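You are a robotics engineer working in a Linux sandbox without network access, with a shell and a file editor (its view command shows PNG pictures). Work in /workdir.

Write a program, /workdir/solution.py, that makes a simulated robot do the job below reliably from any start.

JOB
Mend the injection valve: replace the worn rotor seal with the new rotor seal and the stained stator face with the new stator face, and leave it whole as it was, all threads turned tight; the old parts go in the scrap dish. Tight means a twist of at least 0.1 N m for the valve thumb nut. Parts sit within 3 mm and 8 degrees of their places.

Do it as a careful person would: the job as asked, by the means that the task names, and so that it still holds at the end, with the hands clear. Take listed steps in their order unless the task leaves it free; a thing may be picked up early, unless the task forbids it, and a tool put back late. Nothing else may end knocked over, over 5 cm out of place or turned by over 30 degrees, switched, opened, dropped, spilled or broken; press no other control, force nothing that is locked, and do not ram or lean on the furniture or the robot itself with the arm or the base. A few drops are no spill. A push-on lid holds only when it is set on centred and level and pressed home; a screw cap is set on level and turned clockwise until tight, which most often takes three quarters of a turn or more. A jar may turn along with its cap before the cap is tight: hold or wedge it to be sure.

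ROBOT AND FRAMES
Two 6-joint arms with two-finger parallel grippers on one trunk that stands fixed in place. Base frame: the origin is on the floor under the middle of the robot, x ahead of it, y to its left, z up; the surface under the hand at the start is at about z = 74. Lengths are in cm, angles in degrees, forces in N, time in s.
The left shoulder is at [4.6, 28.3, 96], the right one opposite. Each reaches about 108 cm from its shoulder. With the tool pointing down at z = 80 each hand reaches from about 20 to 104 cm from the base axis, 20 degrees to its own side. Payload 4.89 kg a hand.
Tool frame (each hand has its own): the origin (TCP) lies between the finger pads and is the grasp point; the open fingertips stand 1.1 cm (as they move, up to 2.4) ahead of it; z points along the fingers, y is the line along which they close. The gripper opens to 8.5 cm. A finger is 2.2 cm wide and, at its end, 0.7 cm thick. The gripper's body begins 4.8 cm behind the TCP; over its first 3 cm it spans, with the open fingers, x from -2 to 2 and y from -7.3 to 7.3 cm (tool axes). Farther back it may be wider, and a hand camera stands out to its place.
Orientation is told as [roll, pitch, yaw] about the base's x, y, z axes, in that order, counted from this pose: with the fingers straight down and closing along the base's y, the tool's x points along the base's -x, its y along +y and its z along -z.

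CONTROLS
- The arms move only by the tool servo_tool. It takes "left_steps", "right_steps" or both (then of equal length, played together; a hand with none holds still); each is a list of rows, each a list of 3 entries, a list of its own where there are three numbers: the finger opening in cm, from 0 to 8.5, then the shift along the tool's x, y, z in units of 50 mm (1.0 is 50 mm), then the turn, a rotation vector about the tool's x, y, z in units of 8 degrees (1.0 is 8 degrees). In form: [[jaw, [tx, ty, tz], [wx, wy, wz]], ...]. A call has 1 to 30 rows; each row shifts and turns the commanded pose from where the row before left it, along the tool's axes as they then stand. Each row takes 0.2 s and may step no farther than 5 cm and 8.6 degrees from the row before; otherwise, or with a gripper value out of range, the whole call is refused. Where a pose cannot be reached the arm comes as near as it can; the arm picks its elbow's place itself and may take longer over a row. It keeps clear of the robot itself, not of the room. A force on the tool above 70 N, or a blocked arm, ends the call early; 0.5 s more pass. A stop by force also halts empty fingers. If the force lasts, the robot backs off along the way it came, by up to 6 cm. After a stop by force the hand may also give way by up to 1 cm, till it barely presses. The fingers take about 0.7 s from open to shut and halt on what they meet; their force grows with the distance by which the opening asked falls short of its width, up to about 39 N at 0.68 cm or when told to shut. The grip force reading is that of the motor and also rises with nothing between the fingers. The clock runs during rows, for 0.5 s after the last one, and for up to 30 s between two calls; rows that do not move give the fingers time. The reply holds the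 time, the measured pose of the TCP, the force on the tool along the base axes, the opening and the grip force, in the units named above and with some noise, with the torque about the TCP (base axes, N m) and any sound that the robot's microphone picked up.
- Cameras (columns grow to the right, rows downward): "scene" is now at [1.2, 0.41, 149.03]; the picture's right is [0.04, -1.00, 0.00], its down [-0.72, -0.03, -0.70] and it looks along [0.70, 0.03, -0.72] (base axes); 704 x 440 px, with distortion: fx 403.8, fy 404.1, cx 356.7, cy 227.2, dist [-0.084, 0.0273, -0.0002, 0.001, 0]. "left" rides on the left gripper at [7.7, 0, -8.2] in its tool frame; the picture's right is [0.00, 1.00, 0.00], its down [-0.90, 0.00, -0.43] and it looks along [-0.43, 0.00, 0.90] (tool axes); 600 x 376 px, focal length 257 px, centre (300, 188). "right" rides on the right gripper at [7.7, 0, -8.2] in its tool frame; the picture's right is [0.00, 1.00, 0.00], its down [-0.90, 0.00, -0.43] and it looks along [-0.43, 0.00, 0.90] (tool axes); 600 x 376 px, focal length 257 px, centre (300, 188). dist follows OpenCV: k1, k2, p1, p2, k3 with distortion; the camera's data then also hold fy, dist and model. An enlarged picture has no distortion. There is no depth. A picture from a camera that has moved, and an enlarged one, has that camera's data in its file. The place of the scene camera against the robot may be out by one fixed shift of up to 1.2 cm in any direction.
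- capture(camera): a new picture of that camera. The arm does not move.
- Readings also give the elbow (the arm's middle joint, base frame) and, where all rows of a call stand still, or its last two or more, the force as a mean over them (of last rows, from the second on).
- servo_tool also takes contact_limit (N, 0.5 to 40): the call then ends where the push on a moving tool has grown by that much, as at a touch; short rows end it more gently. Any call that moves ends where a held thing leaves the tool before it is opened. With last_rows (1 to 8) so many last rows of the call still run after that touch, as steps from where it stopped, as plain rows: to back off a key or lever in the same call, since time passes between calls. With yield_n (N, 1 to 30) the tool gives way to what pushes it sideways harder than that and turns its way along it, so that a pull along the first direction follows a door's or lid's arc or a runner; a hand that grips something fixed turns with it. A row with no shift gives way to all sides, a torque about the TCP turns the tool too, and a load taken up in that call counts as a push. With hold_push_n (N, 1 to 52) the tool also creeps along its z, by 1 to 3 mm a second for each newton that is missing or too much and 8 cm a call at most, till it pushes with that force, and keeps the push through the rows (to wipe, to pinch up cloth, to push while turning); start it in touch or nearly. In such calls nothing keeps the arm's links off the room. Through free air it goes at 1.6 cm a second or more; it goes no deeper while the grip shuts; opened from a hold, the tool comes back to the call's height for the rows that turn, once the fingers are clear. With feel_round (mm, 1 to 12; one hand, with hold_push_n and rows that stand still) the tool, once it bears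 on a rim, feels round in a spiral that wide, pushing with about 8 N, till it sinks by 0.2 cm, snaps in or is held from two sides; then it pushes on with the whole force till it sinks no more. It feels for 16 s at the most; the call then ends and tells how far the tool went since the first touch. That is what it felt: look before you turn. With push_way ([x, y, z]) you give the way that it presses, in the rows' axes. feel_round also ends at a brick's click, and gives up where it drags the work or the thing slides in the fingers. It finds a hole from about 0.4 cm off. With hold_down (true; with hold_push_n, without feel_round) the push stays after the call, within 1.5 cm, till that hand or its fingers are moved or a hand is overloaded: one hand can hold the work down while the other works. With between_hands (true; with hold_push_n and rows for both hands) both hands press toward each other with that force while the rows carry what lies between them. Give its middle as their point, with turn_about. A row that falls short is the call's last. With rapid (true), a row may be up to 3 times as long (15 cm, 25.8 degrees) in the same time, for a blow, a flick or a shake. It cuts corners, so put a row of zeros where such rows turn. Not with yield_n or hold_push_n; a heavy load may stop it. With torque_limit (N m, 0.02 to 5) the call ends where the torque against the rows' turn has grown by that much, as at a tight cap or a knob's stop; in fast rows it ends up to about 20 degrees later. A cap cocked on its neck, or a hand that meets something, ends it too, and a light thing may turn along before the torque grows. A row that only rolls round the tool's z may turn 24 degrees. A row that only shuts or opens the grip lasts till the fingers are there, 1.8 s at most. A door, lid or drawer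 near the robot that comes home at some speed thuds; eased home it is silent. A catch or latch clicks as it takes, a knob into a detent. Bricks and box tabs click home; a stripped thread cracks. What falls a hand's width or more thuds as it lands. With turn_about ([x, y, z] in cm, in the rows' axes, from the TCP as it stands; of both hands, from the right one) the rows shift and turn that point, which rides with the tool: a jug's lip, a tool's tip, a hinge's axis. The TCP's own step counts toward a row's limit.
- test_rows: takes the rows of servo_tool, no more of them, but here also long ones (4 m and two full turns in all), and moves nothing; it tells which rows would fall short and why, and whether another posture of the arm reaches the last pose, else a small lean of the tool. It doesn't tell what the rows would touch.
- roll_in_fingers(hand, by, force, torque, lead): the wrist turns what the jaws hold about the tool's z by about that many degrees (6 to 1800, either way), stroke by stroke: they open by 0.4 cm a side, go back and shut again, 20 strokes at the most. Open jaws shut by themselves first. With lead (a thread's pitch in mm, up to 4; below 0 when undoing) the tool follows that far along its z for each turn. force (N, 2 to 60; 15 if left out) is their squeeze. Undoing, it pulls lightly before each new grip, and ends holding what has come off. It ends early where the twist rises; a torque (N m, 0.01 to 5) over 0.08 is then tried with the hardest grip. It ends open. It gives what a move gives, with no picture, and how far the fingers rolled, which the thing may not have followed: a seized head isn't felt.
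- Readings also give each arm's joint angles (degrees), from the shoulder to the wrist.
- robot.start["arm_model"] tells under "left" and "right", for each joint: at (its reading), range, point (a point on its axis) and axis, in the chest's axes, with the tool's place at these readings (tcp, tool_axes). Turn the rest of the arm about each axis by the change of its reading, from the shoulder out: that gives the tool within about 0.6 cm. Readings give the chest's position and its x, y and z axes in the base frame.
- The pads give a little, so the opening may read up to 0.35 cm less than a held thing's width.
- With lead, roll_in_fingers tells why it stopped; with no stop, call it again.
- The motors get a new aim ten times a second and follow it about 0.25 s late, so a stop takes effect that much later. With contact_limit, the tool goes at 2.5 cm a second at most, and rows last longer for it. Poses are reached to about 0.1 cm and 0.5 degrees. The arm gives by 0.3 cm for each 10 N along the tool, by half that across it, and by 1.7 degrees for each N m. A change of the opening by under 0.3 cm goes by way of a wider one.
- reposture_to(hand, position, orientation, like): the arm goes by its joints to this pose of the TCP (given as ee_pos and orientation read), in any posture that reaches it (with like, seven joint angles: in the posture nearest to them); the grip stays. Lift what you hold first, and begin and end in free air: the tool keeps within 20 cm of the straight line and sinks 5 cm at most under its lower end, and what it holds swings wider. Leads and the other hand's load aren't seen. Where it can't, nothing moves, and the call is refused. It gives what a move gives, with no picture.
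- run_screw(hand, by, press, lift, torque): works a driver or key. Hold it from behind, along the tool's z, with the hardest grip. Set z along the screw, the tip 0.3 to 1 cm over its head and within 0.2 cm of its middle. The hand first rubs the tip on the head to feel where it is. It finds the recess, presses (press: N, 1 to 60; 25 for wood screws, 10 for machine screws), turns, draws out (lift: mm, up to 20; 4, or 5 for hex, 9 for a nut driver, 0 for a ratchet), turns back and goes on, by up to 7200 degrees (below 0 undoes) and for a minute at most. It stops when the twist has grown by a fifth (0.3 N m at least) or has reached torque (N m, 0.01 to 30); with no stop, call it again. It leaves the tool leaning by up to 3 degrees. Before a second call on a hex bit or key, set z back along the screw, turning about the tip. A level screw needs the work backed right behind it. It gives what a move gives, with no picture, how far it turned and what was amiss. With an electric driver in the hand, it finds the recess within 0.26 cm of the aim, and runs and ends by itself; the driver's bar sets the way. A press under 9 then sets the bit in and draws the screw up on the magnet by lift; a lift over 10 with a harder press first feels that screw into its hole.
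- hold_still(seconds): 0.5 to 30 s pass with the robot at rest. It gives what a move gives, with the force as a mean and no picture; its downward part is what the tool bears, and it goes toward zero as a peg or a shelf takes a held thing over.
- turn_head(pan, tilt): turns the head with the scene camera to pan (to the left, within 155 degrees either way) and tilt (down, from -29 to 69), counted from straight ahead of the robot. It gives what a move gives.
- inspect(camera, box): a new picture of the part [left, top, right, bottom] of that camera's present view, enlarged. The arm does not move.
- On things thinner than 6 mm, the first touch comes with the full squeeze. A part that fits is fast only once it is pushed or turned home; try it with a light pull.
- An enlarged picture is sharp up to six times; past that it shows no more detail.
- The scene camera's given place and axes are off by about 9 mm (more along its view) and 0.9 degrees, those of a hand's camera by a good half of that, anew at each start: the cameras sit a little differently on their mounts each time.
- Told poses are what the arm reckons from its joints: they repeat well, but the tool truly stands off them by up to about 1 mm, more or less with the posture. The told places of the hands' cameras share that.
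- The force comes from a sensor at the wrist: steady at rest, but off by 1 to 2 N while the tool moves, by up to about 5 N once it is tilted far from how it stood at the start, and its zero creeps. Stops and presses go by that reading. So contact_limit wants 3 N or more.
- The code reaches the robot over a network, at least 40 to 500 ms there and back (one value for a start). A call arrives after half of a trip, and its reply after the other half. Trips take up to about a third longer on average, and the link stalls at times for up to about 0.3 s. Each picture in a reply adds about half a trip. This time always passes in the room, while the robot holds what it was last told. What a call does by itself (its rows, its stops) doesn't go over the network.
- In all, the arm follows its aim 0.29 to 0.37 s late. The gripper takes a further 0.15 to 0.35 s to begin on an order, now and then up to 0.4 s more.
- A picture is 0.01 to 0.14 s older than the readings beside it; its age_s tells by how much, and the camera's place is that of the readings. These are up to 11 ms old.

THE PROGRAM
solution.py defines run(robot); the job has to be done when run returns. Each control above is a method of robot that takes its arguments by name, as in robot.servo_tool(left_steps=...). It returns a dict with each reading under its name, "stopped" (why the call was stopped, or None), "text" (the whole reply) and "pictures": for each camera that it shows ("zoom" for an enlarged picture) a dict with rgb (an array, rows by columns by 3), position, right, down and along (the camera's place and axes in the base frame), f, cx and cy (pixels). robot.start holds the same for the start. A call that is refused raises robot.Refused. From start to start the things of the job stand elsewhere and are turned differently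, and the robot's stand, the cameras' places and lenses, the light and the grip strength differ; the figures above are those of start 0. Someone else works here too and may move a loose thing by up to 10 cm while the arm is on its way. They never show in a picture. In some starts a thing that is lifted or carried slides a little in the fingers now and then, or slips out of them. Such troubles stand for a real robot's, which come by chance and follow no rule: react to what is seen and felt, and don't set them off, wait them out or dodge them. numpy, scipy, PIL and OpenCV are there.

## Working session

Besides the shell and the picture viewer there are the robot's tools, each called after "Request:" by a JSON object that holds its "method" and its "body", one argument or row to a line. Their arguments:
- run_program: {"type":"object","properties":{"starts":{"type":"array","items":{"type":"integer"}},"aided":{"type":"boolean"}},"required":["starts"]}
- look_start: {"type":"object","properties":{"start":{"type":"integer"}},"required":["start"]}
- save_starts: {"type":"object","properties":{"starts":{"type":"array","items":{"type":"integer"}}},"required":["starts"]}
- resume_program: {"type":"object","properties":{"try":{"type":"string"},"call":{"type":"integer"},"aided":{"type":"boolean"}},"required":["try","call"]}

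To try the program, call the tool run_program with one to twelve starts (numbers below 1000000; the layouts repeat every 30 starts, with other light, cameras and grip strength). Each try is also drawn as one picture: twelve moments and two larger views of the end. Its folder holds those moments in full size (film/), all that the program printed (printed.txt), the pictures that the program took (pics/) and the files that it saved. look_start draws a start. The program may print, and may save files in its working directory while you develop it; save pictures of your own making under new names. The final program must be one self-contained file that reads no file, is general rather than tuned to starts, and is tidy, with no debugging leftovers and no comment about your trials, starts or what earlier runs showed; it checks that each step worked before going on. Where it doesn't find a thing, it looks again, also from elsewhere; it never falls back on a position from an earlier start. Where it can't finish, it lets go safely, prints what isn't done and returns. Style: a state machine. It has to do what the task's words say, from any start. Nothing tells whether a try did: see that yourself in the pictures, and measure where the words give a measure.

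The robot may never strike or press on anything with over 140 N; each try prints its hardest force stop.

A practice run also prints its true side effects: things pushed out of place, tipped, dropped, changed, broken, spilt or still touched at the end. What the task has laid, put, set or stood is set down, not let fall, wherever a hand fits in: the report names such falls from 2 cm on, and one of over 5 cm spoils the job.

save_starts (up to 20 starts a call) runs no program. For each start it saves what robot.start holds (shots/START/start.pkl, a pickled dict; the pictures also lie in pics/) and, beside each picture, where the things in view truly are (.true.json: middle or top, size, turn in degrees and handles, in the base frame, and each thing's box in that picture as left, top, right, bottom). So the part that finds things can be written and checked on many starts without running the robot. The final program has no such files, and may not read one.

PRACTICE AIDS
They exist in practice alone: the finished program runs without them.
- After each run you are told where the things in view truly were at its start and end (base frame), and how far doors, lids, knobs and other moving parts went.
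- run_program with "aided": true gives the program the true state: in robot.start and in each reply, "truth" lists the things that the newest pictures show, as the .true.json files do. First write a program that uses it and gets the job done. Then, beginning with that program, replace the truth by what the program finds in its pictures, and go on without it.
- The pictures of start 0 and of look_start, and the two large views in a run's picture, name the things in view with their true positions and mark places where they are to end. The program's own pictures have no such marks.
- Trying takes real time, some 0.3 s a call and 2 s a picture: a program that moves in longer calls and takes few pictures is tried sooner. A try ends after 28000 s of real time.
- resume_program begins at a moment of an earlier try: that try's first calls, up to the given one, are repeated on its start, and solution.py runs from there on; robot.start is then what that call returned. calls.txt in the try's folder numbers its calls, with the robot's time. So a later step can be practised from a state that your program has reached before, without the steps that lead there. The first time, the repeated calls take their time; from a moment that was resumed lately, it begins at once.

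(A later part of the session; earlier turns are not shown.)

Request:
{"method": "run_program", "body": {
  "starts": [0,4,8],
  "aided": true
}}

```text
start 0: the program ran to its end; ended at 877 s after 529 calls; force stops 0; side effects: none; picture: runs/009_start0/film.png
truly, at the start (base frame, cm): new rotor seal middle [70.3, 14.9, 75.2], turned -44.0 degrees; new stator face middle [61.9, 6.8, 75.6], turned 148.0 degrees; valve stator middle [76.5, 0.0, 84.5], turned -90.0 degrees; valve thumb nut middle [76.5, 2.1, 86.4], turned -90.0 degrees; valve thumb nut middle [76.5, -2.1, 86.4], turned -90.0 degrees; stained stator face middle [76.5, 0.0, 82.6], turned -90.0 degrees; scrap dish top [81.0, -19.5, 75.0], turned -90.0 degrees
truly, at the end (base frame, cm): new rotor seal middle [76.4, 0.0, 82.2], turned 30.0 degrees; new stator face middle [76.4, 0.1, 82.6], turned -90.0 degrees; valve stator middle [76.4, 0.0, 84.5], turned -90.0 degrees; valve thumb nut middle [76.4, 2.1, 86.4], turned -105.0 degrees; valve thumb nut middle [76.4, -2.1, 86.4], turned -126.0 degrees; worn rotor seal middle [81.0, -15.6, 75.6], turned -90.0 degrees; stained stator face middle [81.1, -21.1, 76.0], turned -130.0 degrees; scrap dish top [81.0, -19.5, 75.0], turned -90.0 degrees
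solution.py:494: RuntimeWarning: invalid value encountered in sqrt
  return 5.715 * np.sqrt(1 - (opening / 11.43 - 0.092) ** 2) - 3.24
setback: the first thumb nut did not go onto its stud
setback: the first thumb nut did not go onto its stud
setback: the first thumb nut did not go onto its stud
setback: the first thumb nut did not go onto its stud
setback: the first thumb nut did not go onto its stud
setback: the first thumb nut did not go onto its stud
setback: the second thumb nut did not go onto its stud
setback: the second thumb nut did not go onto its stud
The valve is mended.

start 4: the program ran to its end; ended at 357 s after 253 calls; force stops 0; side effects: none; picture: runs/009_start4/film.png
truly, at the start (base frame, cm): new rotor seal middle [73.4, 26.9, 75.2], turned 45.0 degrees; new stator face middle [72.1, 34.3, 75.6], turned -163.0 degrees; valve stator middle [81.5, 5.0, 84.5], turned -90.0 degrees; valve thumb nut middle [81.5, 7.1, 86.4], turned -90.0 degrees; valve thumb nut middle [81.5, 2.9, 86.4], turned -90.0 degrees; stained stator face middle [81.5, 5.0, 82.6], turned -90.0 degrees; scrap dish top [86.0, -14.5, 75.0], turned -90.0 degrees
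truly, at the end (base frame, cm): new rotor seal middle [73.4, 26.9, 75.2], turned 45.0 degrees; new stator face middle [72.1, 34.3, 75.6], turned -163.0 degrees; valve stator middle [69.6, 13.1, 75.5], turned -90.0 degrees; valve thumb nut middle [71.2, 4.6, 75.5], turned 146.0 degrees; valve thumb nut middle [71.2, -0.5, 75.5], turned 60.0 degrees; worn rotor seal middle [81.5, 5.0, 82.2], turned -90.0 degrees; stained stator face middle [86.0, -15.9, 76.0], turned -130.0 degrees; scrap dish top [86.0, -14.5, 75.0], turned -90.0 degrees; valve body middle [81.5, 4.9, 80.7], turned -90.0 degrees; valve kit tray middle [78.5, 5.0, 74.5], turned -90.0 degrees; injection valve leaflet middle [106.0, 5.0, 87.3], turned -90.0 degrees; scrap dish middle [86.0, -14.5, 75.8], turned -90.0 degrees
setback: the worn rotor seal is not seen on the valve
setback: the worn rotor seal is not seen on the valve
setback: the worn rotor seal is not seen on the valve
setback: the worn rotor seal is not seen on the valve
setback: the worn rotor seal is not seen on the valve
setback: the worn rotor seal is not seen on the valve
setback: the worn rotor seal is not seen on the valve
setback: the worn rotor seal is not seen on the valve
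setback: the worn rotor seal is not seen on the valve
setback: the worn rotor seal is not seen on the valve
setback: the worn rotor seal is not seen on the valve
setback: the worn rotor seal is not seen on the valve
setback: the worn rotor seal is not seen on the valve
Not finished: the worn rotor seal is not seen on the valve

start 8: the program ran to its end; ended at 702 s after 416 calls; force stops 0; side effects: none; picture: runs/009_start8/film.png
truly, at the start (base frame, cm): new rotor seal middle [75.8, -5.5, 75.2], turned 4.0 degrees; new stator face middle [57.9, 19.7, 75.6], turned 57.0 degrees; valve stator middle [66.5, -5.0, 84.5], turned -90.0 degrees; valve thumb nut middle [66.5, -2.9, 86.4], turned -90.0 degrees; valve thumb nut middle [66.5, -7.1, 86.4], turned -90.0 degrees; stained stator face middle [66.5, -5.0, 82.6], turned -90.0 degrees; scrap dish top [71.0, -24.5, 75.0], turned -90.0 degrees; scrap dish middle [71.0, -24.5, 75.8], turned -90.0 degrees; valve body middle [66.5, -5.0, 80.7], turned -90.0 degrees; valve kit tray middle [63.5, -5.0, 74.5], turned -90.0 degrees
truly, at the end (base frame, cm): new rotor seal middle [74.6, -2.8, 75.2], turned 1.0 degrees; new stator face middle [57.9, 19.7, 75.6], turned 57.0 degrees; valve stator middle [66.3, 8.9, 75.5], turned -50.0 degrees; valve thumb nut middle [57.1, -5.3, 75.5], turned 4.0 degrees; valve thumb nut middle [57.1, -10.2, 75.5], turned 18.0 degrees; worn rotor seal middle [71.3, -20.5, 75.6], turned -90.0 degrees; stained stator face middle [71.2, -26.0, 76.0], turned -51.0 degrees; scrap dish top [71.1, -24.5, 75.0], turned -90.0 degrees; valve body middle [66.6, -5.0, 80.7], turned -90.0 degrees; valve kit tray middle [63.6, -5.0, 74.5], turned -90.0 degrees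; injection valve leaflet middle [91.6, -4.3, 87.3], turned -91.0 degrees; scrap dish middle [71.1, -24.5, 75.8], turned -90.0 degrees
solution.py:494: RuntimeWarning: invalid value encountered in sqrt
  return 5.715 * np.sqrt(1 - (opening / 11.43 - 0.092) ** 2) - 3.24
setback: the fingers met something at the new rotor seal
setback: the fingers met something at the new rotor seal
setback: the fingers met something at the new rotor seal
setback: the fingers met something at the new rotor seal
setback: the fingers met something at the new rotor seal
setback: the fingers met something at the new rotor seal
setback: the fingers met something at the new rotor seal
setback: the fingers met something at the new rotor seal
setback: the fingers met something at the new rotor seal
setback: the fingers met something at the new rotor seal
setback: the fingers met something at the new rotor seal
setback: the fingers met something at the new rotor seal
setback: the fingers met something at the new rotor seal
Not finished: the fingers met something at the new rotor seal
```

```bash
cd /workdir && grep -v '^    \.' runs/009_start0/log.txt | grep -v calib | cut -c1-170 | head -150
```

```text
STATE survey None None
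      TRUE new rotor seal [70.3, 14.9, 75.2] -44.0 0
      TRUE new stator face [61.9, 6.8, 75.6] 148.0 0
      TRUE valve stator [76.5, 0.0, 84.5] -90.0 0
      TRUE valve thumb nut [76.5, 2.1, 86.4] -90.0 0
      TRUE valve thumb nut [76.5, -2.1, 86.4] -90.0 0
      TRUE stained stator face [76.5, 0.0, 82.6] -90.0 0
  bench [74.57201385  0.51925659 74.6       ] 89.6461410522461 [(array([76.4536313 ,  0.41084031, 86.5       ]), -90.0400799373307, (0.9004739336492891, 0.185708622453073
  fix [0.67 0.19 0.23] [ 0.45  0.02 -0.26] [7.639e+01 5.000e-02 8.543e+01] 89.90553060570285 0.006670848042887256
  fix [-0.19  0.2   1.69] [0.31 0.19 0.31] [7.653e+01 8.000e-02 8.541e+01] 90.0356464684656 0.007078266671573963
STATE next_step None left
STATE unscrew first thumb nut left
  look [76.52  2.22 87.31] off [-0.02  0.03  0.  ] spin 90.0 tilt 0.0 share 0.89 marks 0.00 like 1.00
STATE deliver first thumb nut left
STATE lay_aside first thumb nut left
      TRUE valve thumb nut [76.5, 2.1, 89.0] 150.0 0
STATE next_step first thumb nut left
STATE unscrew second thumb nut left
      TRUE valve thumb nut [66.0, 0.2, 75.5] 150.0 0
  look [76.54 -2.   87.31] off [0.   0.01 0.  ] spin 90.0 tilt 0.0 share 0.95 marks 0.00 like 1.00
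STATE deliver second thumb nut left
STATE lay_aside second thumb nut left
      TRUE valve thumb nut [76.5, -2.0, 89.0] 149.0 0
STATE next_step second thumb nut left
STATE lift_off stator left
      TRUE valve thumb nut [65.9, -4.8, 75.5] 101.0 0
  look [76.53  0.09 85.47] off [0.   0.01 0.06] spin 90.1 tilt 0.5 share 1.00 marks 0.36 like 0.94
STATE deliver stator left
STATE lay_aside stator left
      TRUE valve stator [76.5, 0.1, 89.6] -90.0 0
      TRUE stained stator face [76.5, 0.1, 82.6] -90.0 0
      TRUE valve stator [76.5, 0.1, 89.5] -90.0 0
STATE next_step stator left
STATE lift_off stained stator face right
      TRUE valve stator [66.3, -11.7, 75.5] -50.0 0
  dish [ 81.0072403  -19.56223488  76.60923728] 89.8469467163086 was [ 80.18748741 -16.7625092   76.60923728]
  look [7.642e+01 6.000e-02 8.350e+01] off [ 0.03  0.01 -0.03] spin 89.9 tilt 0.1 share 0.97 marks 0.31 like 0.92
STATE deliver stained stator face right
STATE discard stained stator face right
  space 0.6517703630138142
      TRUE stained stator face [81.2, -21.1, 76.0] -130.0 0
  look [ 81.07 -21.04  76.91] off [ 0.06 -0.08  0.  ] spin 50.0 tilt 0.0 share 1.00 marks 0.47 like 0.69
STATE next_step stained stator face right
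STATE lift_off worn rotor seal right
      TRUE worn rotor seal [76.5, 0.0, 82.2] -90.0 0
  look [7.643e+01 6.000e-02 8.283e+01] off [0.04 0.01 0.  ] spin 59.4 tilt 0.0 share 0.63 marks 0.05 like 0.78
STATE deliver worn rotor seal right
STATE discard worn rotor seal right
  space 1.1970740789570082
      TRUE worn rotor seal [81.0, -15.6, 75.6] -90.0 0
  look [ 80.92 -15.57  76.21] off [-0.1  -0.01  0.  ] spin 61.2 tilt 0.0 share 0.87 marks 0.10 like 0.74
STATE next_step worn rotor seal right
STATE search new rotor seal right
  sightings [(1.89, array([70.2, 15.4, 75.8]))]
  sightings []
STATE pick_up new rotor seal right
  space 1.5 30.000000000000014
  look [70.2  14.98 75.81] off [ 0.02 -0.4   0.  ] spin -14.0 tilt 0.0 share 0.97 marks 0.49 like 0.94
  space 1.5 31.50544469941245
  look [70.18 14.97 75.81] off [-0.02 -0.01  0.  ] spin -14.2 tilt 0.0 share 0.90 marks 0.48 like 0.92
STATE deliver new rotor seal right
STATE fit new rotor seal right
      TRUE new rotor seal [76.4, 0.1, 88.1] 29.0 0
  grip loose [-0.11  0.01  0.21] spin -0.4 tilt 2.6 share 0.73 marks 0.49
  grip slide [0.06 0.03 0.  ] spin -0.8 tilt 0.6 share 0.68 marks 0.49
  fit left -0.03971249952333267
      TRUE new rotor seal [76.5, 0.1, 82.2] 30.0 0
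  look [7.635e+01 7.000e-02 8.283e+01] off [-0.04  0.02  0.  ] spin 60.3 tilt 0.0 share 0.62 marks 0.43 like 0.84
STATE next_step new rotor seal right
STATE search new stator face right
  sightings [(1.88, array([61.5,  7.2, 76.5])), (0.73, array([90.2, 22.2, 76.5])), (0.63, array([90.4, 29.4, 76.5]))]
  sightings [(1.52, array([61.5,  7. , 76.5])), (1.29, array([ 65.8, -11.8,  76.5])), (0.77, array([ 81.4, -21.4,  76.5]))]
STATE pick_up new stator face right
  space 1.5 0.0
  look [61.85  6.85 76.51] off [ 0.4  -0.31  0.  ] spin -31.9 tilt 0.0 share 1.00 marks 0.47 like 0.95
  space 1.5 0.0
  look [61.82  6.86 76.51] off [-0.03  0.    0.  ] spin -32.0 tilt 0.0 share 0.95 marks 0.47 like 0.96
STATE deliver new stator face right
STATE fit new stator face right
      TRUE new stator face [76.3, 0.1, 88.4] -90.0 0
  grip loose [-0.02  0.03  0.07] spin 0.0 tilt 0.3 share 0.82 marks 0.41
  grip slide [0.04 0.03 0.  ] spin 0.1 tilt 0.3 share 0.76 marks 0.41
  fit left -0.07933708400686612
      TRUE new stator face [76.4, 0.1, 82.6] -90.0 0
      TRUE stained stator face [81.1, -21.1, 76.0] -130.0 0
  look [76.34  0.1  83.49] off [-0.04  0.06 -0.04] spin 89.9 tilt 0.2 share 0.83 marks 0.41 like 0.91
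STATE next_step new stator face right
STATE pick_up stator right
  space 1.5 40.0
  look [ 66.2  -11.7   76.41] off [-0.18  0.07  0.  ] spin 129.8 tilt 0.0 share 1.00 marks 0.38 like 0.86
  space 1.5 40.0
STATE deliver stator right
STATE fit stator right
      TRUE valve stator [76.5, 0.0, 88.4] -89.0 0
  grip loose [0.06 0.03 0.02] spin 0.4 tilt 0.0 share 0.91 marks 0.36
  grip slide [0.07 0.03 0.  ] spin 0.4 tilt 0.0 share 0.92 marks 0.36
  fit left -0.05577266508805678
  look [7.638e+01 7.000e-02 8.544e+01] off [-0.01  0.02  0.01] spin 90.0 tilt 0.1 share 0.99 marks 0.35 like 0.94
STATE next_step stator right
STATE pick_up first thumb nut right
  space 1.5 50.0
  look [65.91  0.23 76.41] off [-0.04 -0.01  0.  ] spin 29.9 tilt 0.0 share 1.00 marks 0.00 like 0.96
  space 1.5 50.0
STATE deliver first thumb nut right
STATE fit first thumb nut right
      TRUE valve thumb nut [76.4, 2.1, 88.4] -87.0 1
  grip loose [ 0.09  0.04 -0.01] spin -0.0 tilt 0.7 share 0.92 marks 0.00
  grip slide [0.09 0.04 0.  ] spin -4.3 tilt 0.4 share 0.97 marks 0.00
STATE screw_on first thumb nut right
  nut rise 1.150443741385999
SETBACK the first thumb nut did not go onto its stud
STATE next_step first thumb nut right
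STATE deliver first thumb nut right
STATE fit first thumb nut right
      TRUE valve thumb nut [76.2, 2.1, 88.4] -87.0 1
  grip loose [ 0.01  0.   -0.01] spin -0.0 tilt 1.2 share 0.92 marks 0.00
  grip slide [-0. -0. -0.] spin 10.4 tilt 0.8 share 0.92 marks 0.00
STATE screw_on first thumb nut right
  nut rise 1.1606511497582375
SETBACK the first thumb nut did not go onto its stud
STATE next_step first thumb nut right
STATE deliver first thumb nut right
STATE fit first thumb nut right
      TRUE new rotor seal [76.4, 0.1, 82.2] 30.0 0
      TRUE valve thumb nut [76.3, 2.2, 88.4] -87.0 1
  grip loose [ 0.  0. -0.] spin -0.0 tilt 1.6 share 0.92 marks 0.00
  grip slide [-0. -0. -0.] spin 3.2 tilt 1.3 share 0.97 marks 0.00
STATE screw_on first thumb nut right
  nut rise 1.1908417168400973
SETBACK the first thumb nut did not go onto its stud
STATE next_step first thumb nut right
STATE deliver first thumb nut right
STATE fit first thumb nut right
      TRUE valve thumb nut [76.3, 2.1, 88.3] -87.0 1
  grip loose [ 0.01  0.   -0.01] spin -0.1 tilt 1.7 share 0.92 marks 0.00
  grip slide [-0. -0.  0.] spin 7.9 tilt 1.5 share 0.95 marks 0.00
STATE screw_on first thumb nut right
  nut rise 1.1598941097599749
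SETBACK the first thumb nut did not go onto its stud
STATE next_step first thumb nut right
STATE deliver first thumb nut right
STATE fit first thumb nut right
      TRUE valve thumb nut [76.3, 2.1, 88.4] -87.0 0
  grip loose [ 0.01  0.   -0.01] spin -0.1 tilt 1.6 share 0.92 marks 0.00
  grip slide [ 0. -0. -0.] spin -18.9 tilt 1.7 share 0.95 marks 0.00
STATE screw_on first thumb nut right
  nut rise 1.2295613668672871
SETBACK the first thumb nut did not go onto its stud
STATE next_step first thumb nut right
STATE deliver first thumb nut right
```

View /workdir/runs/009_start0/film.png

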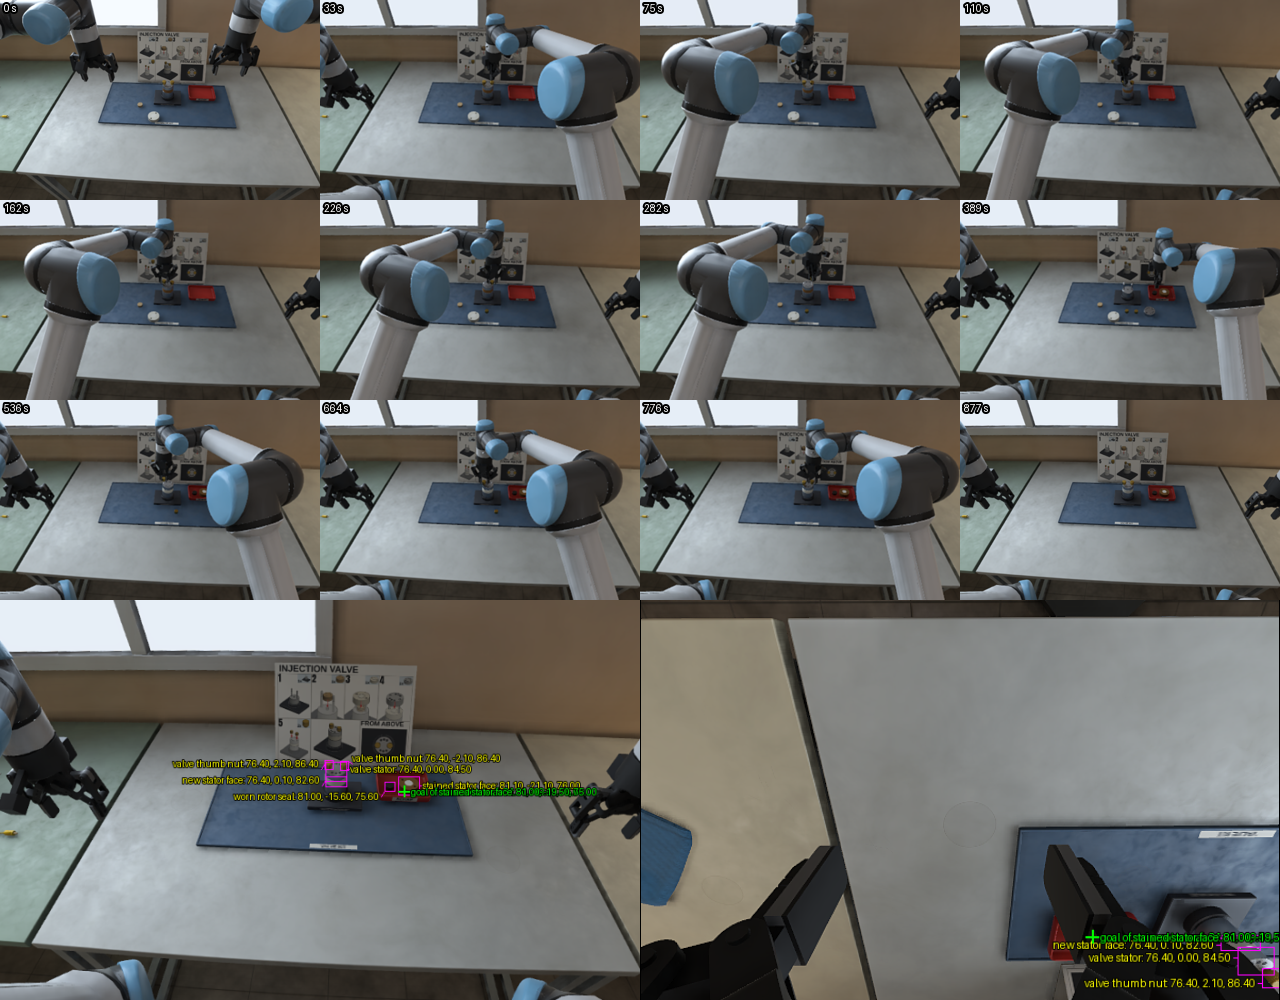

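```bash
cd /workdir && n=$(grep -n 'STATE fit first thumb' runs/009_start0/log.txt | head -1 | cut -d: -f1); sed -n "$((n-8)),$((n+20))p" runs/009_start0/log.txt | cut -c1-190; echo ......;  n=$(grep -n 'STATE fit first thumb' runs/009_start0/log.txt | tail -1 | cut -d: -f1); sed -n "$n,\$p" runs/009_start0/log.txt | cut -c1-190 | head -90
```

```text
    .r t516 n7  [65.93, 0.23, 90.97] [0.1, -0.1, 49.8] e [-0.02 -0.01  0.06] F [-0.7, -0.3, -1.0] Mz 0.01 w 3.64
    .r t518 n3  [65.96, 0.25, 82.9] [0.2, 0.0, 49.7] e [0.01 0.01 0.09] F [-1.2, -0.8, -1.2] Mz 0.01 w 3.64
  look [65.91  0.23 76.41] off [-0.04 -0.01  0.  ] spin 29.9 tilt 0.0 share 1.00 marks 0.00 like 0.96
  space 1.5 50.0
    .r t520 n3  [65.92, 0.25, 79.39] [0.2, 0.0, 49.7] e [0.01 0.02 0.08] F [-0.6, -0.5, -0.5] Mz 0.02 w 3.64
    .r t521 n4 c6 [65.9, 0.23, 77.44] [0.2, 0.0, 49.7] e [-0.01 -0.    0.03] F [-1.8, -0.4, -0.6] Mz 0.02 w 3.64
    .r t523 n1  [65.9, 0.24, 77.47] [0.2, -0.1, 50.2] e [-0.01  0.01  0.06] F [-1.4, -0.7, -0.1] Mz 0.02 w 1.96
STATE deliver first thumb nut right
STATE fit first thumb nut right
    .r t525 n5  [65.88, 0.22, 90.92] [0.2, 0.0, 50.2] e [-0.03 -0.01  0.01] F [-0.7, -0.4, -1.1] Mz -0.02 w 1.96
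    .r t527 n5  [65.9, 0.23, 90.96] [0.3, -0.1, 146.1] e [-0.    0.    0.05] F [-1.2, -0.1, -1.2] Mz 0.0 w 1.96
    .r t528 n4  [76.38, 2.13, 90.95] [0.2, -0.1, 172.5] e [-0.01 -0.02  0.04] F [-2.2, -0.1, -1.1] Mz 0.02 w 1.96
    .r t529 n1  [76.38, 2.11, 90.31] [0.2, 0.0, 173.0] e [-0.01 -0.04  0.02] F [-1.3, -0.2, -1.2] Mz 0.02 w 1.96
      TRUE valve thumb nut [76.4, 2.1, 88.4] -87.0 1
  grip loose [ 0.09  0.04 -0.01] spin -0.0 tilt 0.7 share 0.92 marks 0.00
  grip slide [0.09 0.04 0.  ] spin -4.3 tilt 0.4 share 0.97 marks 0.00
    .r t531 n1  [76.28, 2.22, 90.1] [0.2, 0.0, 173.0] e [-0.03  0.02  0.01] F [-0.7, 0.1, -1.4] Mz 0.01 w 1.96
STATE screw_on first thumb nut right
    .r t534 n18 c4 [76.42, 2.17, 89.54] [0.2, 0.3, 172.9] e [ 0.12 -0.04  1.25] F [-1.0, 0.1, -0.7] Mz 0.01 w 1.96 stopped in row 10 (right hand): the force on the tool changed by as much as
  nut rise 1.150443741385999
    .r t535 n1  [76.35, 2.28, 90.55] [0.3, -0.2, 172.9] e [-0.07  0.11  0.01] F [-1.4, -0.6, -1.7] Mz 0.0 w 1.96
SETBACK the first thumb nut did not go onto its stud
STATE calibrate_hands first thumb nut right
STATE next_step first thumb nut right
STATE deliver first thumb nut right
STATE fit first thumb nut right
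    .r t538 n1  [76.36, 2.24, 90.9] [0.3, -0.2, 172.9] e [ 0.   -0.03 -0.01] F [-1.5, -0.7, -1.7] Mz 0.0 w 1.96
    .r t539 n1  [76.25, 2.15, 90.9] [0.3, -0.2, 172.9] e [-0.06 -0.05 -0.01] F [-1.1, -0.8, -1.3] Mz 0.01 w 1.96
    .r t540 n1  [76.27, 2.15, 90.3] [-0.1, 0.0, 172.5] e [-0.04 -0.05  0.01] F [-0.7, -0.3, -1.6] Mz 0.01 w 1.96
......
STATE fit first thumb nut right
    .r t601 n1  [76.31, 2.15, 90.9] [0.1, -0.1, 172.8] e [ 0.01  0.01 -0.01] F [-1.2, -0.3, -1.7] Mz 0.0 w 1.96
    .r t602 n1  [76.3, 2.25, 90.88] [0.6, 0.0, 172.8] e [-0.    0.05 -0.03] F [-1.2, -0.7, -1.7] Mz 0.01 w 1.96
    .r t603 n1  [76.3, 2.24, 90.28] [0.1, 0.3, 172.8] e [-0.    0.04 -0.01] F [-0.7, -0.2, -0.9] Mz 0.02 w 1.96
  grip loose [ 0.01  0.   -0.01] spin -0.0 tilt 1.7 share 0.92 marks 0.00
  grip slide [ 0. -0. -0.] spin -4.0 tilt 1.7 share 0.95 marks 0.00
    .r t604 n1  [76.29, 2.23, 90.06] [0.0, 0.3, 172.8] e [-0.01  0.03 -0.03] F [-0.6, -0.2, -1.3] Mz 0.02 w 1.96
STATE screw_on first thumb nut right
    .r t608 n18 c4 [76.44, 2.19, 88.97] [0.0, 0.5, 172.8] e [ 0.14 -0.02  0.69] F [1.8, 0.4, -0.7] Mz 0.01 w 1.96 stopped in row 14 (right hand): the force on the tool changed by as much as 
  nut rise 0.5811940410658707
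    .r t609 n1  [76.44, 2.19, 88.97] [0.0, 0.5, 172.8] e [0.   0.   0.12] F [1.5, 0.0, 1.6] Mz 0.01 w 1.96
    .r t612 n13 t0.12 [76.45, 2.21, 88.88] [0.3, -0.1, -127.4] e [0.01 0.02 0.03] F [3.6, 0.1, -1.2] Mz 0.05 w 1.96
  screw 0 0.5811940410658707 False [ 0.15 -0.12  0.05]
    .r t617 n14  [76.33, 2.2, 88.89] [0.3, 0.3, 172.9] e [-0.11  0.01  0.04] F [-1.5, -0.6, -0.7] Mz 0.01 w 2.96
    .r t618 n1  [76.24, 2.18, 88.88] [0.3, -0.2, 172.8] e [-0.15  0.03  0.05] F [-1.0, -0.6, -0.9] Mz 0.01 w 2.96
    .r t619 n1  [76.34, 2.17, 88.88] [0.4, -0.2, 172.8] e [-0.05  0.02  0.05] F [-1.1, -1.0, -0.6] Mz 0.02 w 2.96
    .r t620 n1  [76.33, 2.19, 88.89] [0.3, -0.2, 172.8] e [-0.05  0.04  0.05] F [-1.1, 0.1, -0.6] Mz 0.02 w 1.96
      TRUE new rotor seal [76.4, 0.1, 82.2] 31.0 0
      TRUE valve stator [76.5, 0.1, 84.5] -90.0 0
      TRUE valve thumb nut [76.4, 2.2, 87.0] -25.0 0
    .r t622 n1  [76.33, 2.18, 88.89] [0.3, -0.2, 172.9] e [-0.05  0.03  0.17] F [-1.3, 2.3, 2.5] Mz 0.03 w 1.96
    .r t625 n13 t0.12 [76.37, 2.08, 88.79] [0.0, -0.1, -127.6] e [-0.01 -0.07  0.07] F [-1.9, -3.3, 1.8] Mz 0.03 w 1.96
  screw 1 0.4978607077325374 False [ 0.08 -0.16  0.03]
    .r t629 n14  [76.36, 2.13, 88.71] [0.2, 0.1, 172.6] e [-0.02 -0.02 -0.01] F [-1.1, -0.9, -1.5] Mz 0.01 w 2.92
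    .r t630 n1  [76.36, 2.12, 88.71] [0.1, 0.1, 172.5] e [-0.03 -0.03 -0.04] F [-1.1, -1.4, -1.5] Mz 0.01 w 2.92
    .r t632 n1  [76.37, 2.18, 88.72] [0.0, 0.1, 172.5] e [-0.01  0.04 -0.02] F [-0.5, 0.9, -1.1] Mz 0.01 w 2.01
      TRUE valve stator [76.4, 0.1, 84.5] -90.0 0
      TRUE valve thumb nut [76.4, 2.2, 86.9] 34.0 0
    .r t633 n1  [76.37, 2.18, 88.72] [0.1, 0.1, 172.5] e [-0.01  0.04  0.1 ] F [-1.2, -0.9, 1.0] Mz 0.02 w 2.01
    .r t636 n13 t0.12 [76.37, 2.12, 88.6] [0.0, -0.1, -127.4] e [-0.01 -0.02 -0.02] F [-0.7, 0.0, -0.7] Mz 0.03 w 2.01
  screw 2 0.41452737439920406 False [ 0.12 -0.13  0.03]
    .r t641 n14  [76.37, 2.11, 88.61] [0.1, 0.1, 172.8] e [-0.01 -0.03 -0.01] F [-0.5, -0.4, -0.9] Mz 0.01 w 2.87
    .r t642 n1  [76.37, 2.1, 88.61] [0.1, 0.1, 172.6] e [-0.02 -0.05 -0.06] F [-0.9, -0.3, -1.4] Mz 0.01 w 2.87
    .r t643 n1  [76.37, 2.17, 88.62] [0.0, 0.1, 172.6] e [-0.02  0.04 -0.03] F [-0.3, 1.5, -0.5] Mz 0.0 w 1.96
      TRUE valve thumb nut [76.4, 2.2, 86.8] 95.0 0
    .r t644 n1  [76.37, 2.17, 88.62] [0.0, 0.1, 172.6] e [-0.02  0.04  0.09] F [-1.1, -0.3, 2.0] Mz 0.02 w 1.96
    .r t648 n13 t0.12 [76.42, 2.14, 88.54] [0.0, 0.0, -127.3] e [0.03 0.01 0.01] F [0.0, 0.2, -0.8] Mz 0.02 w 1.96
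  screw 3 0.33119404106587075 False [ 0.07 -0.05  0.02]
    .r t652 n14  [76.4, 2.13, 88.54] [-0.1, -0.4, 172.8] e [ 0.01 -0.    0.01] F [-1.2, 0.0, -1.0] Mz 0.01 w 2.96
    .r t653 n1  [76.4, 2.13, 88.54] [-0.2, -0.4, 172.7] e [ 0.01 -0.02 -0.04] F [-1.1, -0.4, -1.0] Mz 0.0 w 2.96
    .r t655 n1  [76.41, 2.16, 88.54] [-0.2, -0.4, 172.7] e [ 0.02  0.02 -0.03] F [-0.3, 1.0, -1.1] Mz 0.03 w 1.96
      TRUE valve stator [76.4, 0.0, 84.5] -90.0 0
      TRUE valve thumb nut [76.4, 2.1, 86.7] 155.0 0
    .r t656 n1  [76.41, 2.16, 88.54] [-0.2, -0.4, 172.7] e [0.02 0.02 0.09] F [-1.0, -0.3, 1.5] Mz 0.02 w 1.96
    .r t660 n13 t0.12 [76.42, 2.13, 88.46] [0.1, 0.0, -127.4] e [ 0.03 -0.01  0.01] F [-0.4, -0.6, -0.8] Mz 0.03 w 1.96
  screw 4 0.24786070773253743 False [ 0.17 -0.02  0.03]
    .r t664 n14  [76.44, 2.12, 88.5] [0.1, 0.1, 172.9] e [ 0.05 -0.02  0.05] F [-0.5, -0.2, -0.8] Mz 0.01 w 2.92
    .r t665 n1  [76.43, 2.12, 88.5] [0.0, 0.1, 172.7] e [ 0.04 -0.03  0.  ] F [-0.6, -0.1, -1.0] Mz 0.0 w 2.92
    .r t666 n1  [76.43, 2.16, 88.51] [0.0, 0.1, 172.7] e [0.03 0.02 0.01] F [-0.9, 1.8, -0.7] Mz 0.02 w 2.01
      TRUE valve thumb nut [76.4, 2.1, 86.6] -145.0 0
    .r t668 n1  [76.44, 2.16, 88.51] [0.0, 0.1, 172.7] e [0.04 0.02 0.13] F [-1.6, 0.2, 1.8] Mz 0.02 w 2.01
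    .r t674 n30 t0.12 [76.44, 2.16, 88.44] [-0.1, -0.2, -64.0] e [0.04 0.02 0.06] F [2.7, 0.8, 1.1] Mz 0.03 w 2.01
    .r t677 n8 t0.12 [76.44, 2.16, 88.43] [-0.1, -0.2, -127.0] e [0.04 0.02 0.05] F [-0.1, -0.8, -1.5] Mz 0.02 w 2.01
  screw 5 0.16452737439920412 False [ 0.14 -0.07  0.02]
    .r t681 n14  [76.39, 2.16, 88.39] [0.2, 0.0, 173.1] e [-0.01  0.02  0.01] F [-1.4, -0.9, -0.5] Mz 0.01 w 2.87
    .r t682 n1  [76.39, 2.16, 88.4] [0.2, 0.0, 173.0] e [-0.    0.01 -0.02] F [-1.2, -1.0, -0.8] Mz 0.01 w 2.87
    .r t684 n1  [76.4, 2.18, 88.5] [0.1, 0.0, 173.0] e [0.01 0.03 0.09] F [-1.3, 0.0, -0.4] Mz 0.01 w 1.96
      TRUE valve thumb nut [76.4, 2.1, 86.5] -85.0 0
    .r t685 n1  [76.4, 2.18, 88.5] [0.1, 0.0, 173.0] e [0.01 0.03 0.21] F [-1.8, -0.8, 2.9] Mz 0.01 w 1.96
    .r t692 n30 t0.12 [76.45, 2.13, 88.42] [0.0, -0.2, -63.5] e [ 0.06 -0.02  0.13] F [2.2, 0.1, 2.4] Mz 0.03 w 1.96
    .r t694 n8 t0.12 [76.43, 2.13, 88.4] [0.0, 0.0, -127.0] e [ 0.04 -0.02  0.11] F [-0.7, -0.5, 1.1] Mz 0.04 w 1.96
  screw 6 0.08119404106587079 False [ 0.08 -0.12  0.04]
    .r t698 n14  [76.37, 2.14, 88.31] [0.3, -0.3, 173.4] e [-0.02 -0.01  0.02] F [-1.7, -0.5, -1.6] Mz 0.02 w 2.96
    .r t699 n1  [76.38, 2.14, 88.33] [0.2, -0.2, 173.2] e [-0.01 -0.01 -0.  ] F [-1.5, -0.4, -1.3] Mz 0.01 w 2.96
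    .r t701 n1  [76.38, 2.19, 88.33] [0.2, -0.2, 173.2] e [-0.01  0.05 -0.  ] F [-1.3, -0.3, -1.0] Mz 0.02 w 1.96
      TRUE valve thumb nut [76.4, 2.1, 86.5] -24.0 0
    .r t702 n1  [76.38, 2.19, 88.33] [0.2, -0.2, 173.2] e [-0.01  0.05  0.12] F [-1.4, -0.5, 1.5] Mz 0.01 w 1.96
    .r t705 n30 t0.12 [76.44, 2.19, 88.32] [0.2, -0.2, 94.3] e [0.05 0.05 0.11] F [0.2, -0.3, -0.9] Mz -0.12 w 1.96 stopped in row 11 (right hand): the torque grew by the amount asked; the c
  screw 7 -0.002139292267462539 True [ 0.1  -0.09 -0.12]
    .r t706 n7 t0.1 [76.44, 2.19, 88.32] [0.3, -0.2, 94.1] e [0. 0. 0.] F [-1.5, -0.5, -1.2] Mz -0.1 w 1.96 stopped in row 3 (right hand): the torque grew by the amount asked; the commanded 
    .r t708 n7 t0.1 [76.44, 2.19, 88.32] [0.3, -0.2, 93.8] e [0. 0. 0.] F [-0.9, -1.5, -0.9] Mz -0.06 w 1.96 stopped in row 3 (right hand): the torque grew by the amount asked; the commanded
    .r t709 n7 t0.1 [76.44, 2.19, 88.32] [0.4, -0.2, 93.6] e [0. 0. 0.] F [-1.3, -0.5, -1.0] Mz -0.1 w 1.96 stopped in row 3 (right hand): the torque grew by the amount asked; the commanded 
    .r t710 n7 t0.1 [76.44, 2.19, 88.32] [0.5, -0.2, 93.3] e [0. 0. 0.] F [-0.5, -0.2, -1.3] Mz -0.07 w 1.96 stopped in row 3 (right hand): the torque grew by the amount asked; the commanded
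    .r t711 n7 t0.1 [76.44, 2.19, 88.32] [0.5, -0.2, 92.9] e [0. 0. 0.] F [0.0, -0.8, -1.4] Mz -0.09 w 1.96 stopped in row 3 (right hand): the torque grew by the amount asked; the commanded 
    .r t712 n7 t0.1 [76.45, 2.19, 88.32] [0.6, -0.2, 92.6] e [0.01 0.   0.  ] F [-1.6, -0.5, -0.5] Mz -0.09 w 1.96 stopped in row 3 (right hand): the torque grew by the amount asked; the com
    .r t714 n1  [76.45, 2.19, 88.32] [0.6, -0.2, 92.7] e [0. 0. 0.] F [-1.7, -0.5, -0.9] Mz 0.02 w 2.84
    .r t715 n2  [76.47, 2.18, 90.88] [0.6, -0.2, 92.7] e [ 0.02 -0.01 -0.03] F [-1.0, -0.4, -1.7] Mz -0.01 w 2.84
      TRUE valve thumb nut [76.4, 2.1, 86.4] -105.0 0
  look [76.31  2.16 87.33] off [-0.08  0.01  0.  ] spin 89.9 tilt 0.0 share 1.00 marks 0.00 like 0.99
STATE next_step first thumb nut right
STATE pick_up second thumb nut right
  space 1.5 20.0
    .r t718 n2  [76.47, 2.18, 90.89] [0.5, 0.1, 55.7] e [ 0.02 -0.01 -0.01] F [-1.0, -0.8, -1.2] Mz -0.01 w 3.64
    .r t719 n5  [65.96, -4.82, 90.87] [0.2, -0.2, 20.1] e [ 0.04 -0.06 -0.04] F [-0.1, -0.5, -1.4] Mz 0.0 w 3.64
    .r t721 n3  [65.92, -4.78, 82.8] [0.1, 0.0, 20.3] e [ 0.   -0.02 -0.01] F [-0.6, -0.5, -1.0] Mz 0.01 w 3.64
  look [65.83 -4.76 76.41] off [-0.09  0.    0.  ] spin -17.7 tilt 0.0 share 0.97 marks 0.00 like 0.99
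  space 1.5 20.0
    .r t723 n3  [65.86, -4.83, 79.34] [0.1, -0.1, 20.3] e [ 0.03 -0.07  0.03] F [-0.5, -0.4, -0.1] Mz 0.02 w 3.64
    .r t724 n1  [65.85, -4.84, 79.35] [0.1, -0.1, 20.2] e [ 0.02 -0.08  0.04] F [-0.8, -0.4, -0.3] Mz 0.02 w 3.64
    .r t725 n1  [65.83, -4.76, 79.31] [-0.2, 0.1, 19.9] e [ 0. -0. -0.] F [-1.2, -1.6, -0.9] Mz 0.01 w 3.64
```

```bash
cd /workdir && n=$(grep -n 'STATE search new rotor' runs/009_start8/log.txt | head -1 | cut -d: -f1); sed -n "$n,\$p" runs/009_start8/log.txt | cut -c1-200 | head -60; echo; grep -A3 'lift_off worn' runs/009_start4/log.txt | grep look | head -5;  grep -B3 -A3 'look' runs/009_start4/log.txt | tail -12 | cut -c1-200
```

```text
STATE search new rotor seal right
  sightings []
  sightings []
    .r t417 n3  [71.28, -20.53, 90.92] [0.0, -0.3, 89.9] e [ 0.   -0.04  0.  ] F [-0.1, 0.5, -0.5] Mz 0.01 w 3.79
    .r t421 n14  [41.95, -45.14, 102.85] [0.0, -0.3, -0.1] e [-0.05 -0.14 -0.15] F [-0.2, 0.7, 0.0] Mz -0.01 w 8.47
    .l t425 n15  [63.88, 8.96, 98.98] [0.0, 0.1, 0.4] e [0.08 0.12 0.06] F [0.1, -0.3, 0.2] Mz -0.02 w 8.47
  sightings [(1.96, array([75.9, -5.5, 75.8])), (0.59, array([ 72.1, -27.4,  75.8]))]
STATE pick_up new rotor seal left
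    .l t430 n15  [41.89, 45.05, 102.96] [-0.3, -0.1, 0.4] e [-0.11  0.05 -0.04] F [0.2, -0.4, 0.6] Mz -0.01 w 8.47
  space 0.498678078277047 40.0
    .r t434 n18  [75.73, -5.47, 90.98] [-0.1, -0.2, 40.1] e [-0.14  0.06  0.06] F [-0.5, 0.2, 0.4] Mz 0.0 w 4.39
    .r t436 n2  [75.83, -5.5, 85.01] [-0.1, -0.1, 40.1] e [-0.04  0.03  0.03] F [0.1, 0.5, 0.2] Mz 0.01 w 4.39
  look [76.   -5.51 75.82] off [0.12 0.02 0.  ] spin 34.6 tilt 0.0 share 0.98 marks 0.49 like 0.99
  space 0.29130769211006324 49.76541512610498
    .r t438 n2  [75.82, -5.51, 90.92] [-0.1, -0.2, 40.1] e [-0.04  0.02  0.  ] F [-0.4, 0.3, 0.0] Mz -0.02 w 4.39
    .r t439 n2  [75.99, -5.52, 90.93] [-0.1, -0.2, 49.8] e [-0.01 -0.01  0.01] F [-0.1, 0.7, -0.2] Mz -0.01 w 4.39
    .r t441 n3  [75.99, -5.52, 82.02] [0.0, 0.0, 49.8] e [-0.01 -0.01  0.04] F [0.2, 0.8, 0.0] Mz 0.01 w 4.39
  look [76.   -5.53 75.82] off [ 0.01 -0.02  0.  ] spin 34.6 tilt 0.0 share 0.78 marks 0.49 like 0.98
    .r t443 n3  [76.04, -5.51, 78.5] [0.0, 0.0, 49.8] e [0.04 0.02 0.02] F [-0.1, 0.6, 0.0] Mz 0.01 w 4.39
    .r t444 n1  [76.04, -5.51, 78.52] [0.0, 0.0, 49.8] e [0.04 0.02 0.04] F [-0.2, 0.7, 0.4] Mz 0.02 w 4.39
    .r t446 n1  [75.94, -5.5, 78.43] [0.0, 0.0, 49.8] e [-0.06  0.03 -0.05] F [0.0, 0.5, 0.1] Mz 0.01 w 4.39
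    .r t447 n1  [76.0, -5.56, 78.5] [0.0, 0.0, 49.8] e [-0.   -0.03  0.02] F [-0.4, 0.6, -0.1] Mz -0.01 w 4.39
    .r t448 n3 c6 [76.05, -5.6, 78.07] [0.1, 0.0, 49.8] e [ 0.05 -0.07  0.89] F [0.1, 0.4, 1.3] Mz 0.01 w 4.39 stopped in row 3 (right hand): the force on the tool changed by as much as was asked; the
    .r t450 n2  [75.91, -5.51, 81.92] [0.0, 0.0, 49.8] e [-0.09  0.02 -0.06] F [-0.1, 0.2, -0.1] Mz -0.01 w 4.39
SETBACK the fingers met something at the new rotor seal
STATE calibrate_hands new rotor seal right
STATE next_step new rotor seal right
STATE pick_up new rotor seal right
  space 0.6181079995751411 40.0
    .r t454 n4  [75.93, -5.49, 90.93] [0.0, 0.0, 49.8] e [0.02 0.02 0.01] F [-0.1, 0.7, 0.1] Mz 0.0 w 4.39
    .r t456 n2  [76.03, -5.48, 90.96] [0.0, 0.0, 40.0] e [0.03 0.05 0.04] F [0.0, 0.5, 0.1] Mz -0.01 w 4.39
    .r t457 n2  [76.05, -5.52, 84.98] [0.0, 0.0, 40.0] e [0.05 0.01 0.  ] F [-0.1, 0.2, 0.1] Mz 0.0 w 4.39
      TRUE new rotor seal [74.6, -2.8, 75.2] 1.0 0
  look [74.69 -2.81 75.82] off [-1.31  2.72  0.  ] spin 30.9 tilt 0.0 share 1.02 marks 0.49 like 0.97
  space -0.4995813217482663 53.05767733086378
    .r t460 n2  [76.02, -5.52, 90.88] [0.0, 0.0, 40.0] e [ 0.    0.01 -0.04] F [-0.1, 0.5, -0.5] Mz 0.0 w 4.39
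    .r t461 n2  [74.7, -2.77, 90.89] [0.0, 0.0, 53.0] e [ 0.01  0.04 -0.03] F [0.0, 0.3, -0.1] Mz 0.01 w 4.39
    .r t463 n3  [74.72, -2.77, 82.01] [0.1, 0.0, 52.9] e [0.03 0.04 0.03] F [0.0, 0.5, 0.1] Mz 0.02 w 4.39
  look [74.69 -2.78 75.82] off [-0.    0.03  0.  ] spin 31.0 tilt 0.0 share 0.83 marks 0.48 like 0.96
    .r t465 n3  [74.7, -2.76, 78.48] [0.1, 0.0, 52.9] e [0.01 0.02 0.  ] F [0.0, 0.0, 0.2] Mz 0.04 w 4.39
    .r t466 n3 c6 [74.7, -2.78, 78.47] [0.2, 0.0, 52.9] e [ 0.01 -0.    1.29] F [-0.2, 0.0, 1.6] Mz 0.01 w 4.39 stopped in row 3 (right hand): the force on the tool changed by as much as was asked; th
    .r t468 n2  [74.68, -2.79, 81.91] [0.0, 0.0, 52.9] e [-0.01 -0.01 -0.07] F [-0.5, 0.5, -0.4] Mz -0.01 w 4.39
SETBACK the fingers met something at the new rotor seal
STATE calibrate_hands new rotor seal right
STATE next_step new rotor seal right
STATE pick_up new rotor seal right
  space -0.2613619348170708 -30.00000000000003
    .r t472 n3  [74.64, -2.76, 90.96] [-0.2, -0.2, 53.3] e [-0.02  0.04  0.04] F [-0.1, 0.4, 0.0] Mz 0.0 w 4.39
    .r t474 n4  [74.67, -2.71, 90.98] [-0.2, -0.2, -30.0] e [0.02 0.08 0.05] F [-0.1, 0.4, -0.1] Mz -0.01 w 4.39
    .r t475 n1  [74.66, -2.71, 90.97] [-0.2, -0.2, -29.9] e [-0.03  0.07  0.05] F [0.1, 0.0, -0.1] Mz -0.02 w 4.39
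    .r t477 n2  [74.69, -2.68, 84.96] [-0.3, -0.2, -29.9] e [ 0.    0.1  -0.02] F [-0.3, 0.5, 0.4] Mz 0.01 w 4.39
  look [74.72 -2.81 75.82] off [ 0.03 -0.03  0.  ] spin 30.9 tilt 0.0 share 0.85 marks 0.49 like 1.00
  space -0.4995813217482663 53.06111785718983
    .r t479 n2  [74.64, -2.71, 90.97] [-0.2, -0.3, -29.9] e [-0.05  0.04  0.05] F [-0.5, 0.6, -0.1] Mz 0.01 w 4.39
    .r t481 n4  [74.68, -2.7, 90.93] [-0.2, 0.2, 52.8] e [ 0.    0.04 -0.  ] F [0.0, 0.4, 0.1] Mz 0.0 w 4.39
    .r t482 n1  [74.79, -2.85, 90.89] [0.1, -0.2, 53.1] e [ 0.07 -0.04 -0.03] F [-0.2, 0.8, 0.1] Mz 0.0 w 4.39
    .r t483 n3  [74.72, -2.8, 81.94] [0.1, 0.0, 53.0] e [-0.    0.01 -0.04] F [-0.2, 0.5, 0.3] Mz 0.04 w 4.39
  look [74.69 -2.79 75.82] off [-0.03  0.02  0.  ] spin 30.9 tilt 0.0 share 0.80 marks 0.49 like 0.97
    .r t486 n3  [74.67, -2.76, 78.47] [0.0, -0.1, 53.0] e [-0.02  0.03 -0.01] F [-0.2, 0.5, 0.9] Mz 0.03 w 4.39
    .r t487 n3 c6 [74.68, -2.78, 78.47] [0.1, 0.0, 53.0] e [-0.01  0.01  1.29] F [-0.5, 0.8, 0.6] Mz 0.0 w 4.39 stopped in row 3 (right hand): the force on the tool changed by as much as was asked; th

  look [81.5   5.05 82.83] off [-0.01 -0.01  0.  ] spin 60.4 tilt 0.0 share 0.76 marks 0.10 like 0.32
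  look [81.51  4.55 82.83] off [ 0.   -0.52  0.  ] spin -178.7 tilt 0.0 share 0.37 marks 0.02 like 0.31
  look [81.47  5.1  82.83] off [-0.04  0.03  0.  ] spin 61.1 tilt 0.0 share 0.80 marks 0.10 like 0.35
  look [81.48  4.59 82.83] off [-0.03 -0.48  0.  ] spin 37.5 tilt 0.0 share 0.37 marks 0.02 like 0.34
  look [81.49  5.06 82.83] off [-0.01 -0.01  0.  ] spin 60.0 tilt 0.0 share 0.74 marks 0.10 like 0.31
  look [81.51  4.56 82.83] off [ 0.01 -0.51  0.  ] spin 32.8 tilt 0.0 share 0.35 marks 0.02 like 0.32
  look [82.17  5.55 82.83] off [0.66 0.48 0.  ] spin 125.9 tilt 0.0 share 0.30 marks 0.02 like 0.23
SETBACK the worn rotor seal is not seen on the valve
STATE calibrate_hands worn rotor seal right
STATE next_step worn rotor seal right
STATE lift_off worn rotor seal right
    .r t357 n1  [81.49, 5.03, 90.97] [0.2, -0.1, 89.7] e [-0.02 -0.04  0.01] F [0.3, 0.0, -0.1] Mz -0.02 w 4.37
  look [81.47  5.08 82.83] off [-0.03  0.01  0.  ] spin 60.3 tilt 0.0 share 0.80 marks 0.09 like 0.33
  look [81.49  4.57 82.83] off [-0.02 -0.5   0.  ] spin 30.7 tilt 0.0 share 0.35 marks 0.02 like 0.32
  look [82.18  5.51 82.83] off [0.67 0.45 0.  ] spin 122.8 tilt 0.0 share 0.30 marks 0.01 like 0.22
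SETBACK the worn rotor seal is not seen on the valve
GIVE UP the worn rotor seal is not seen on the valve
```

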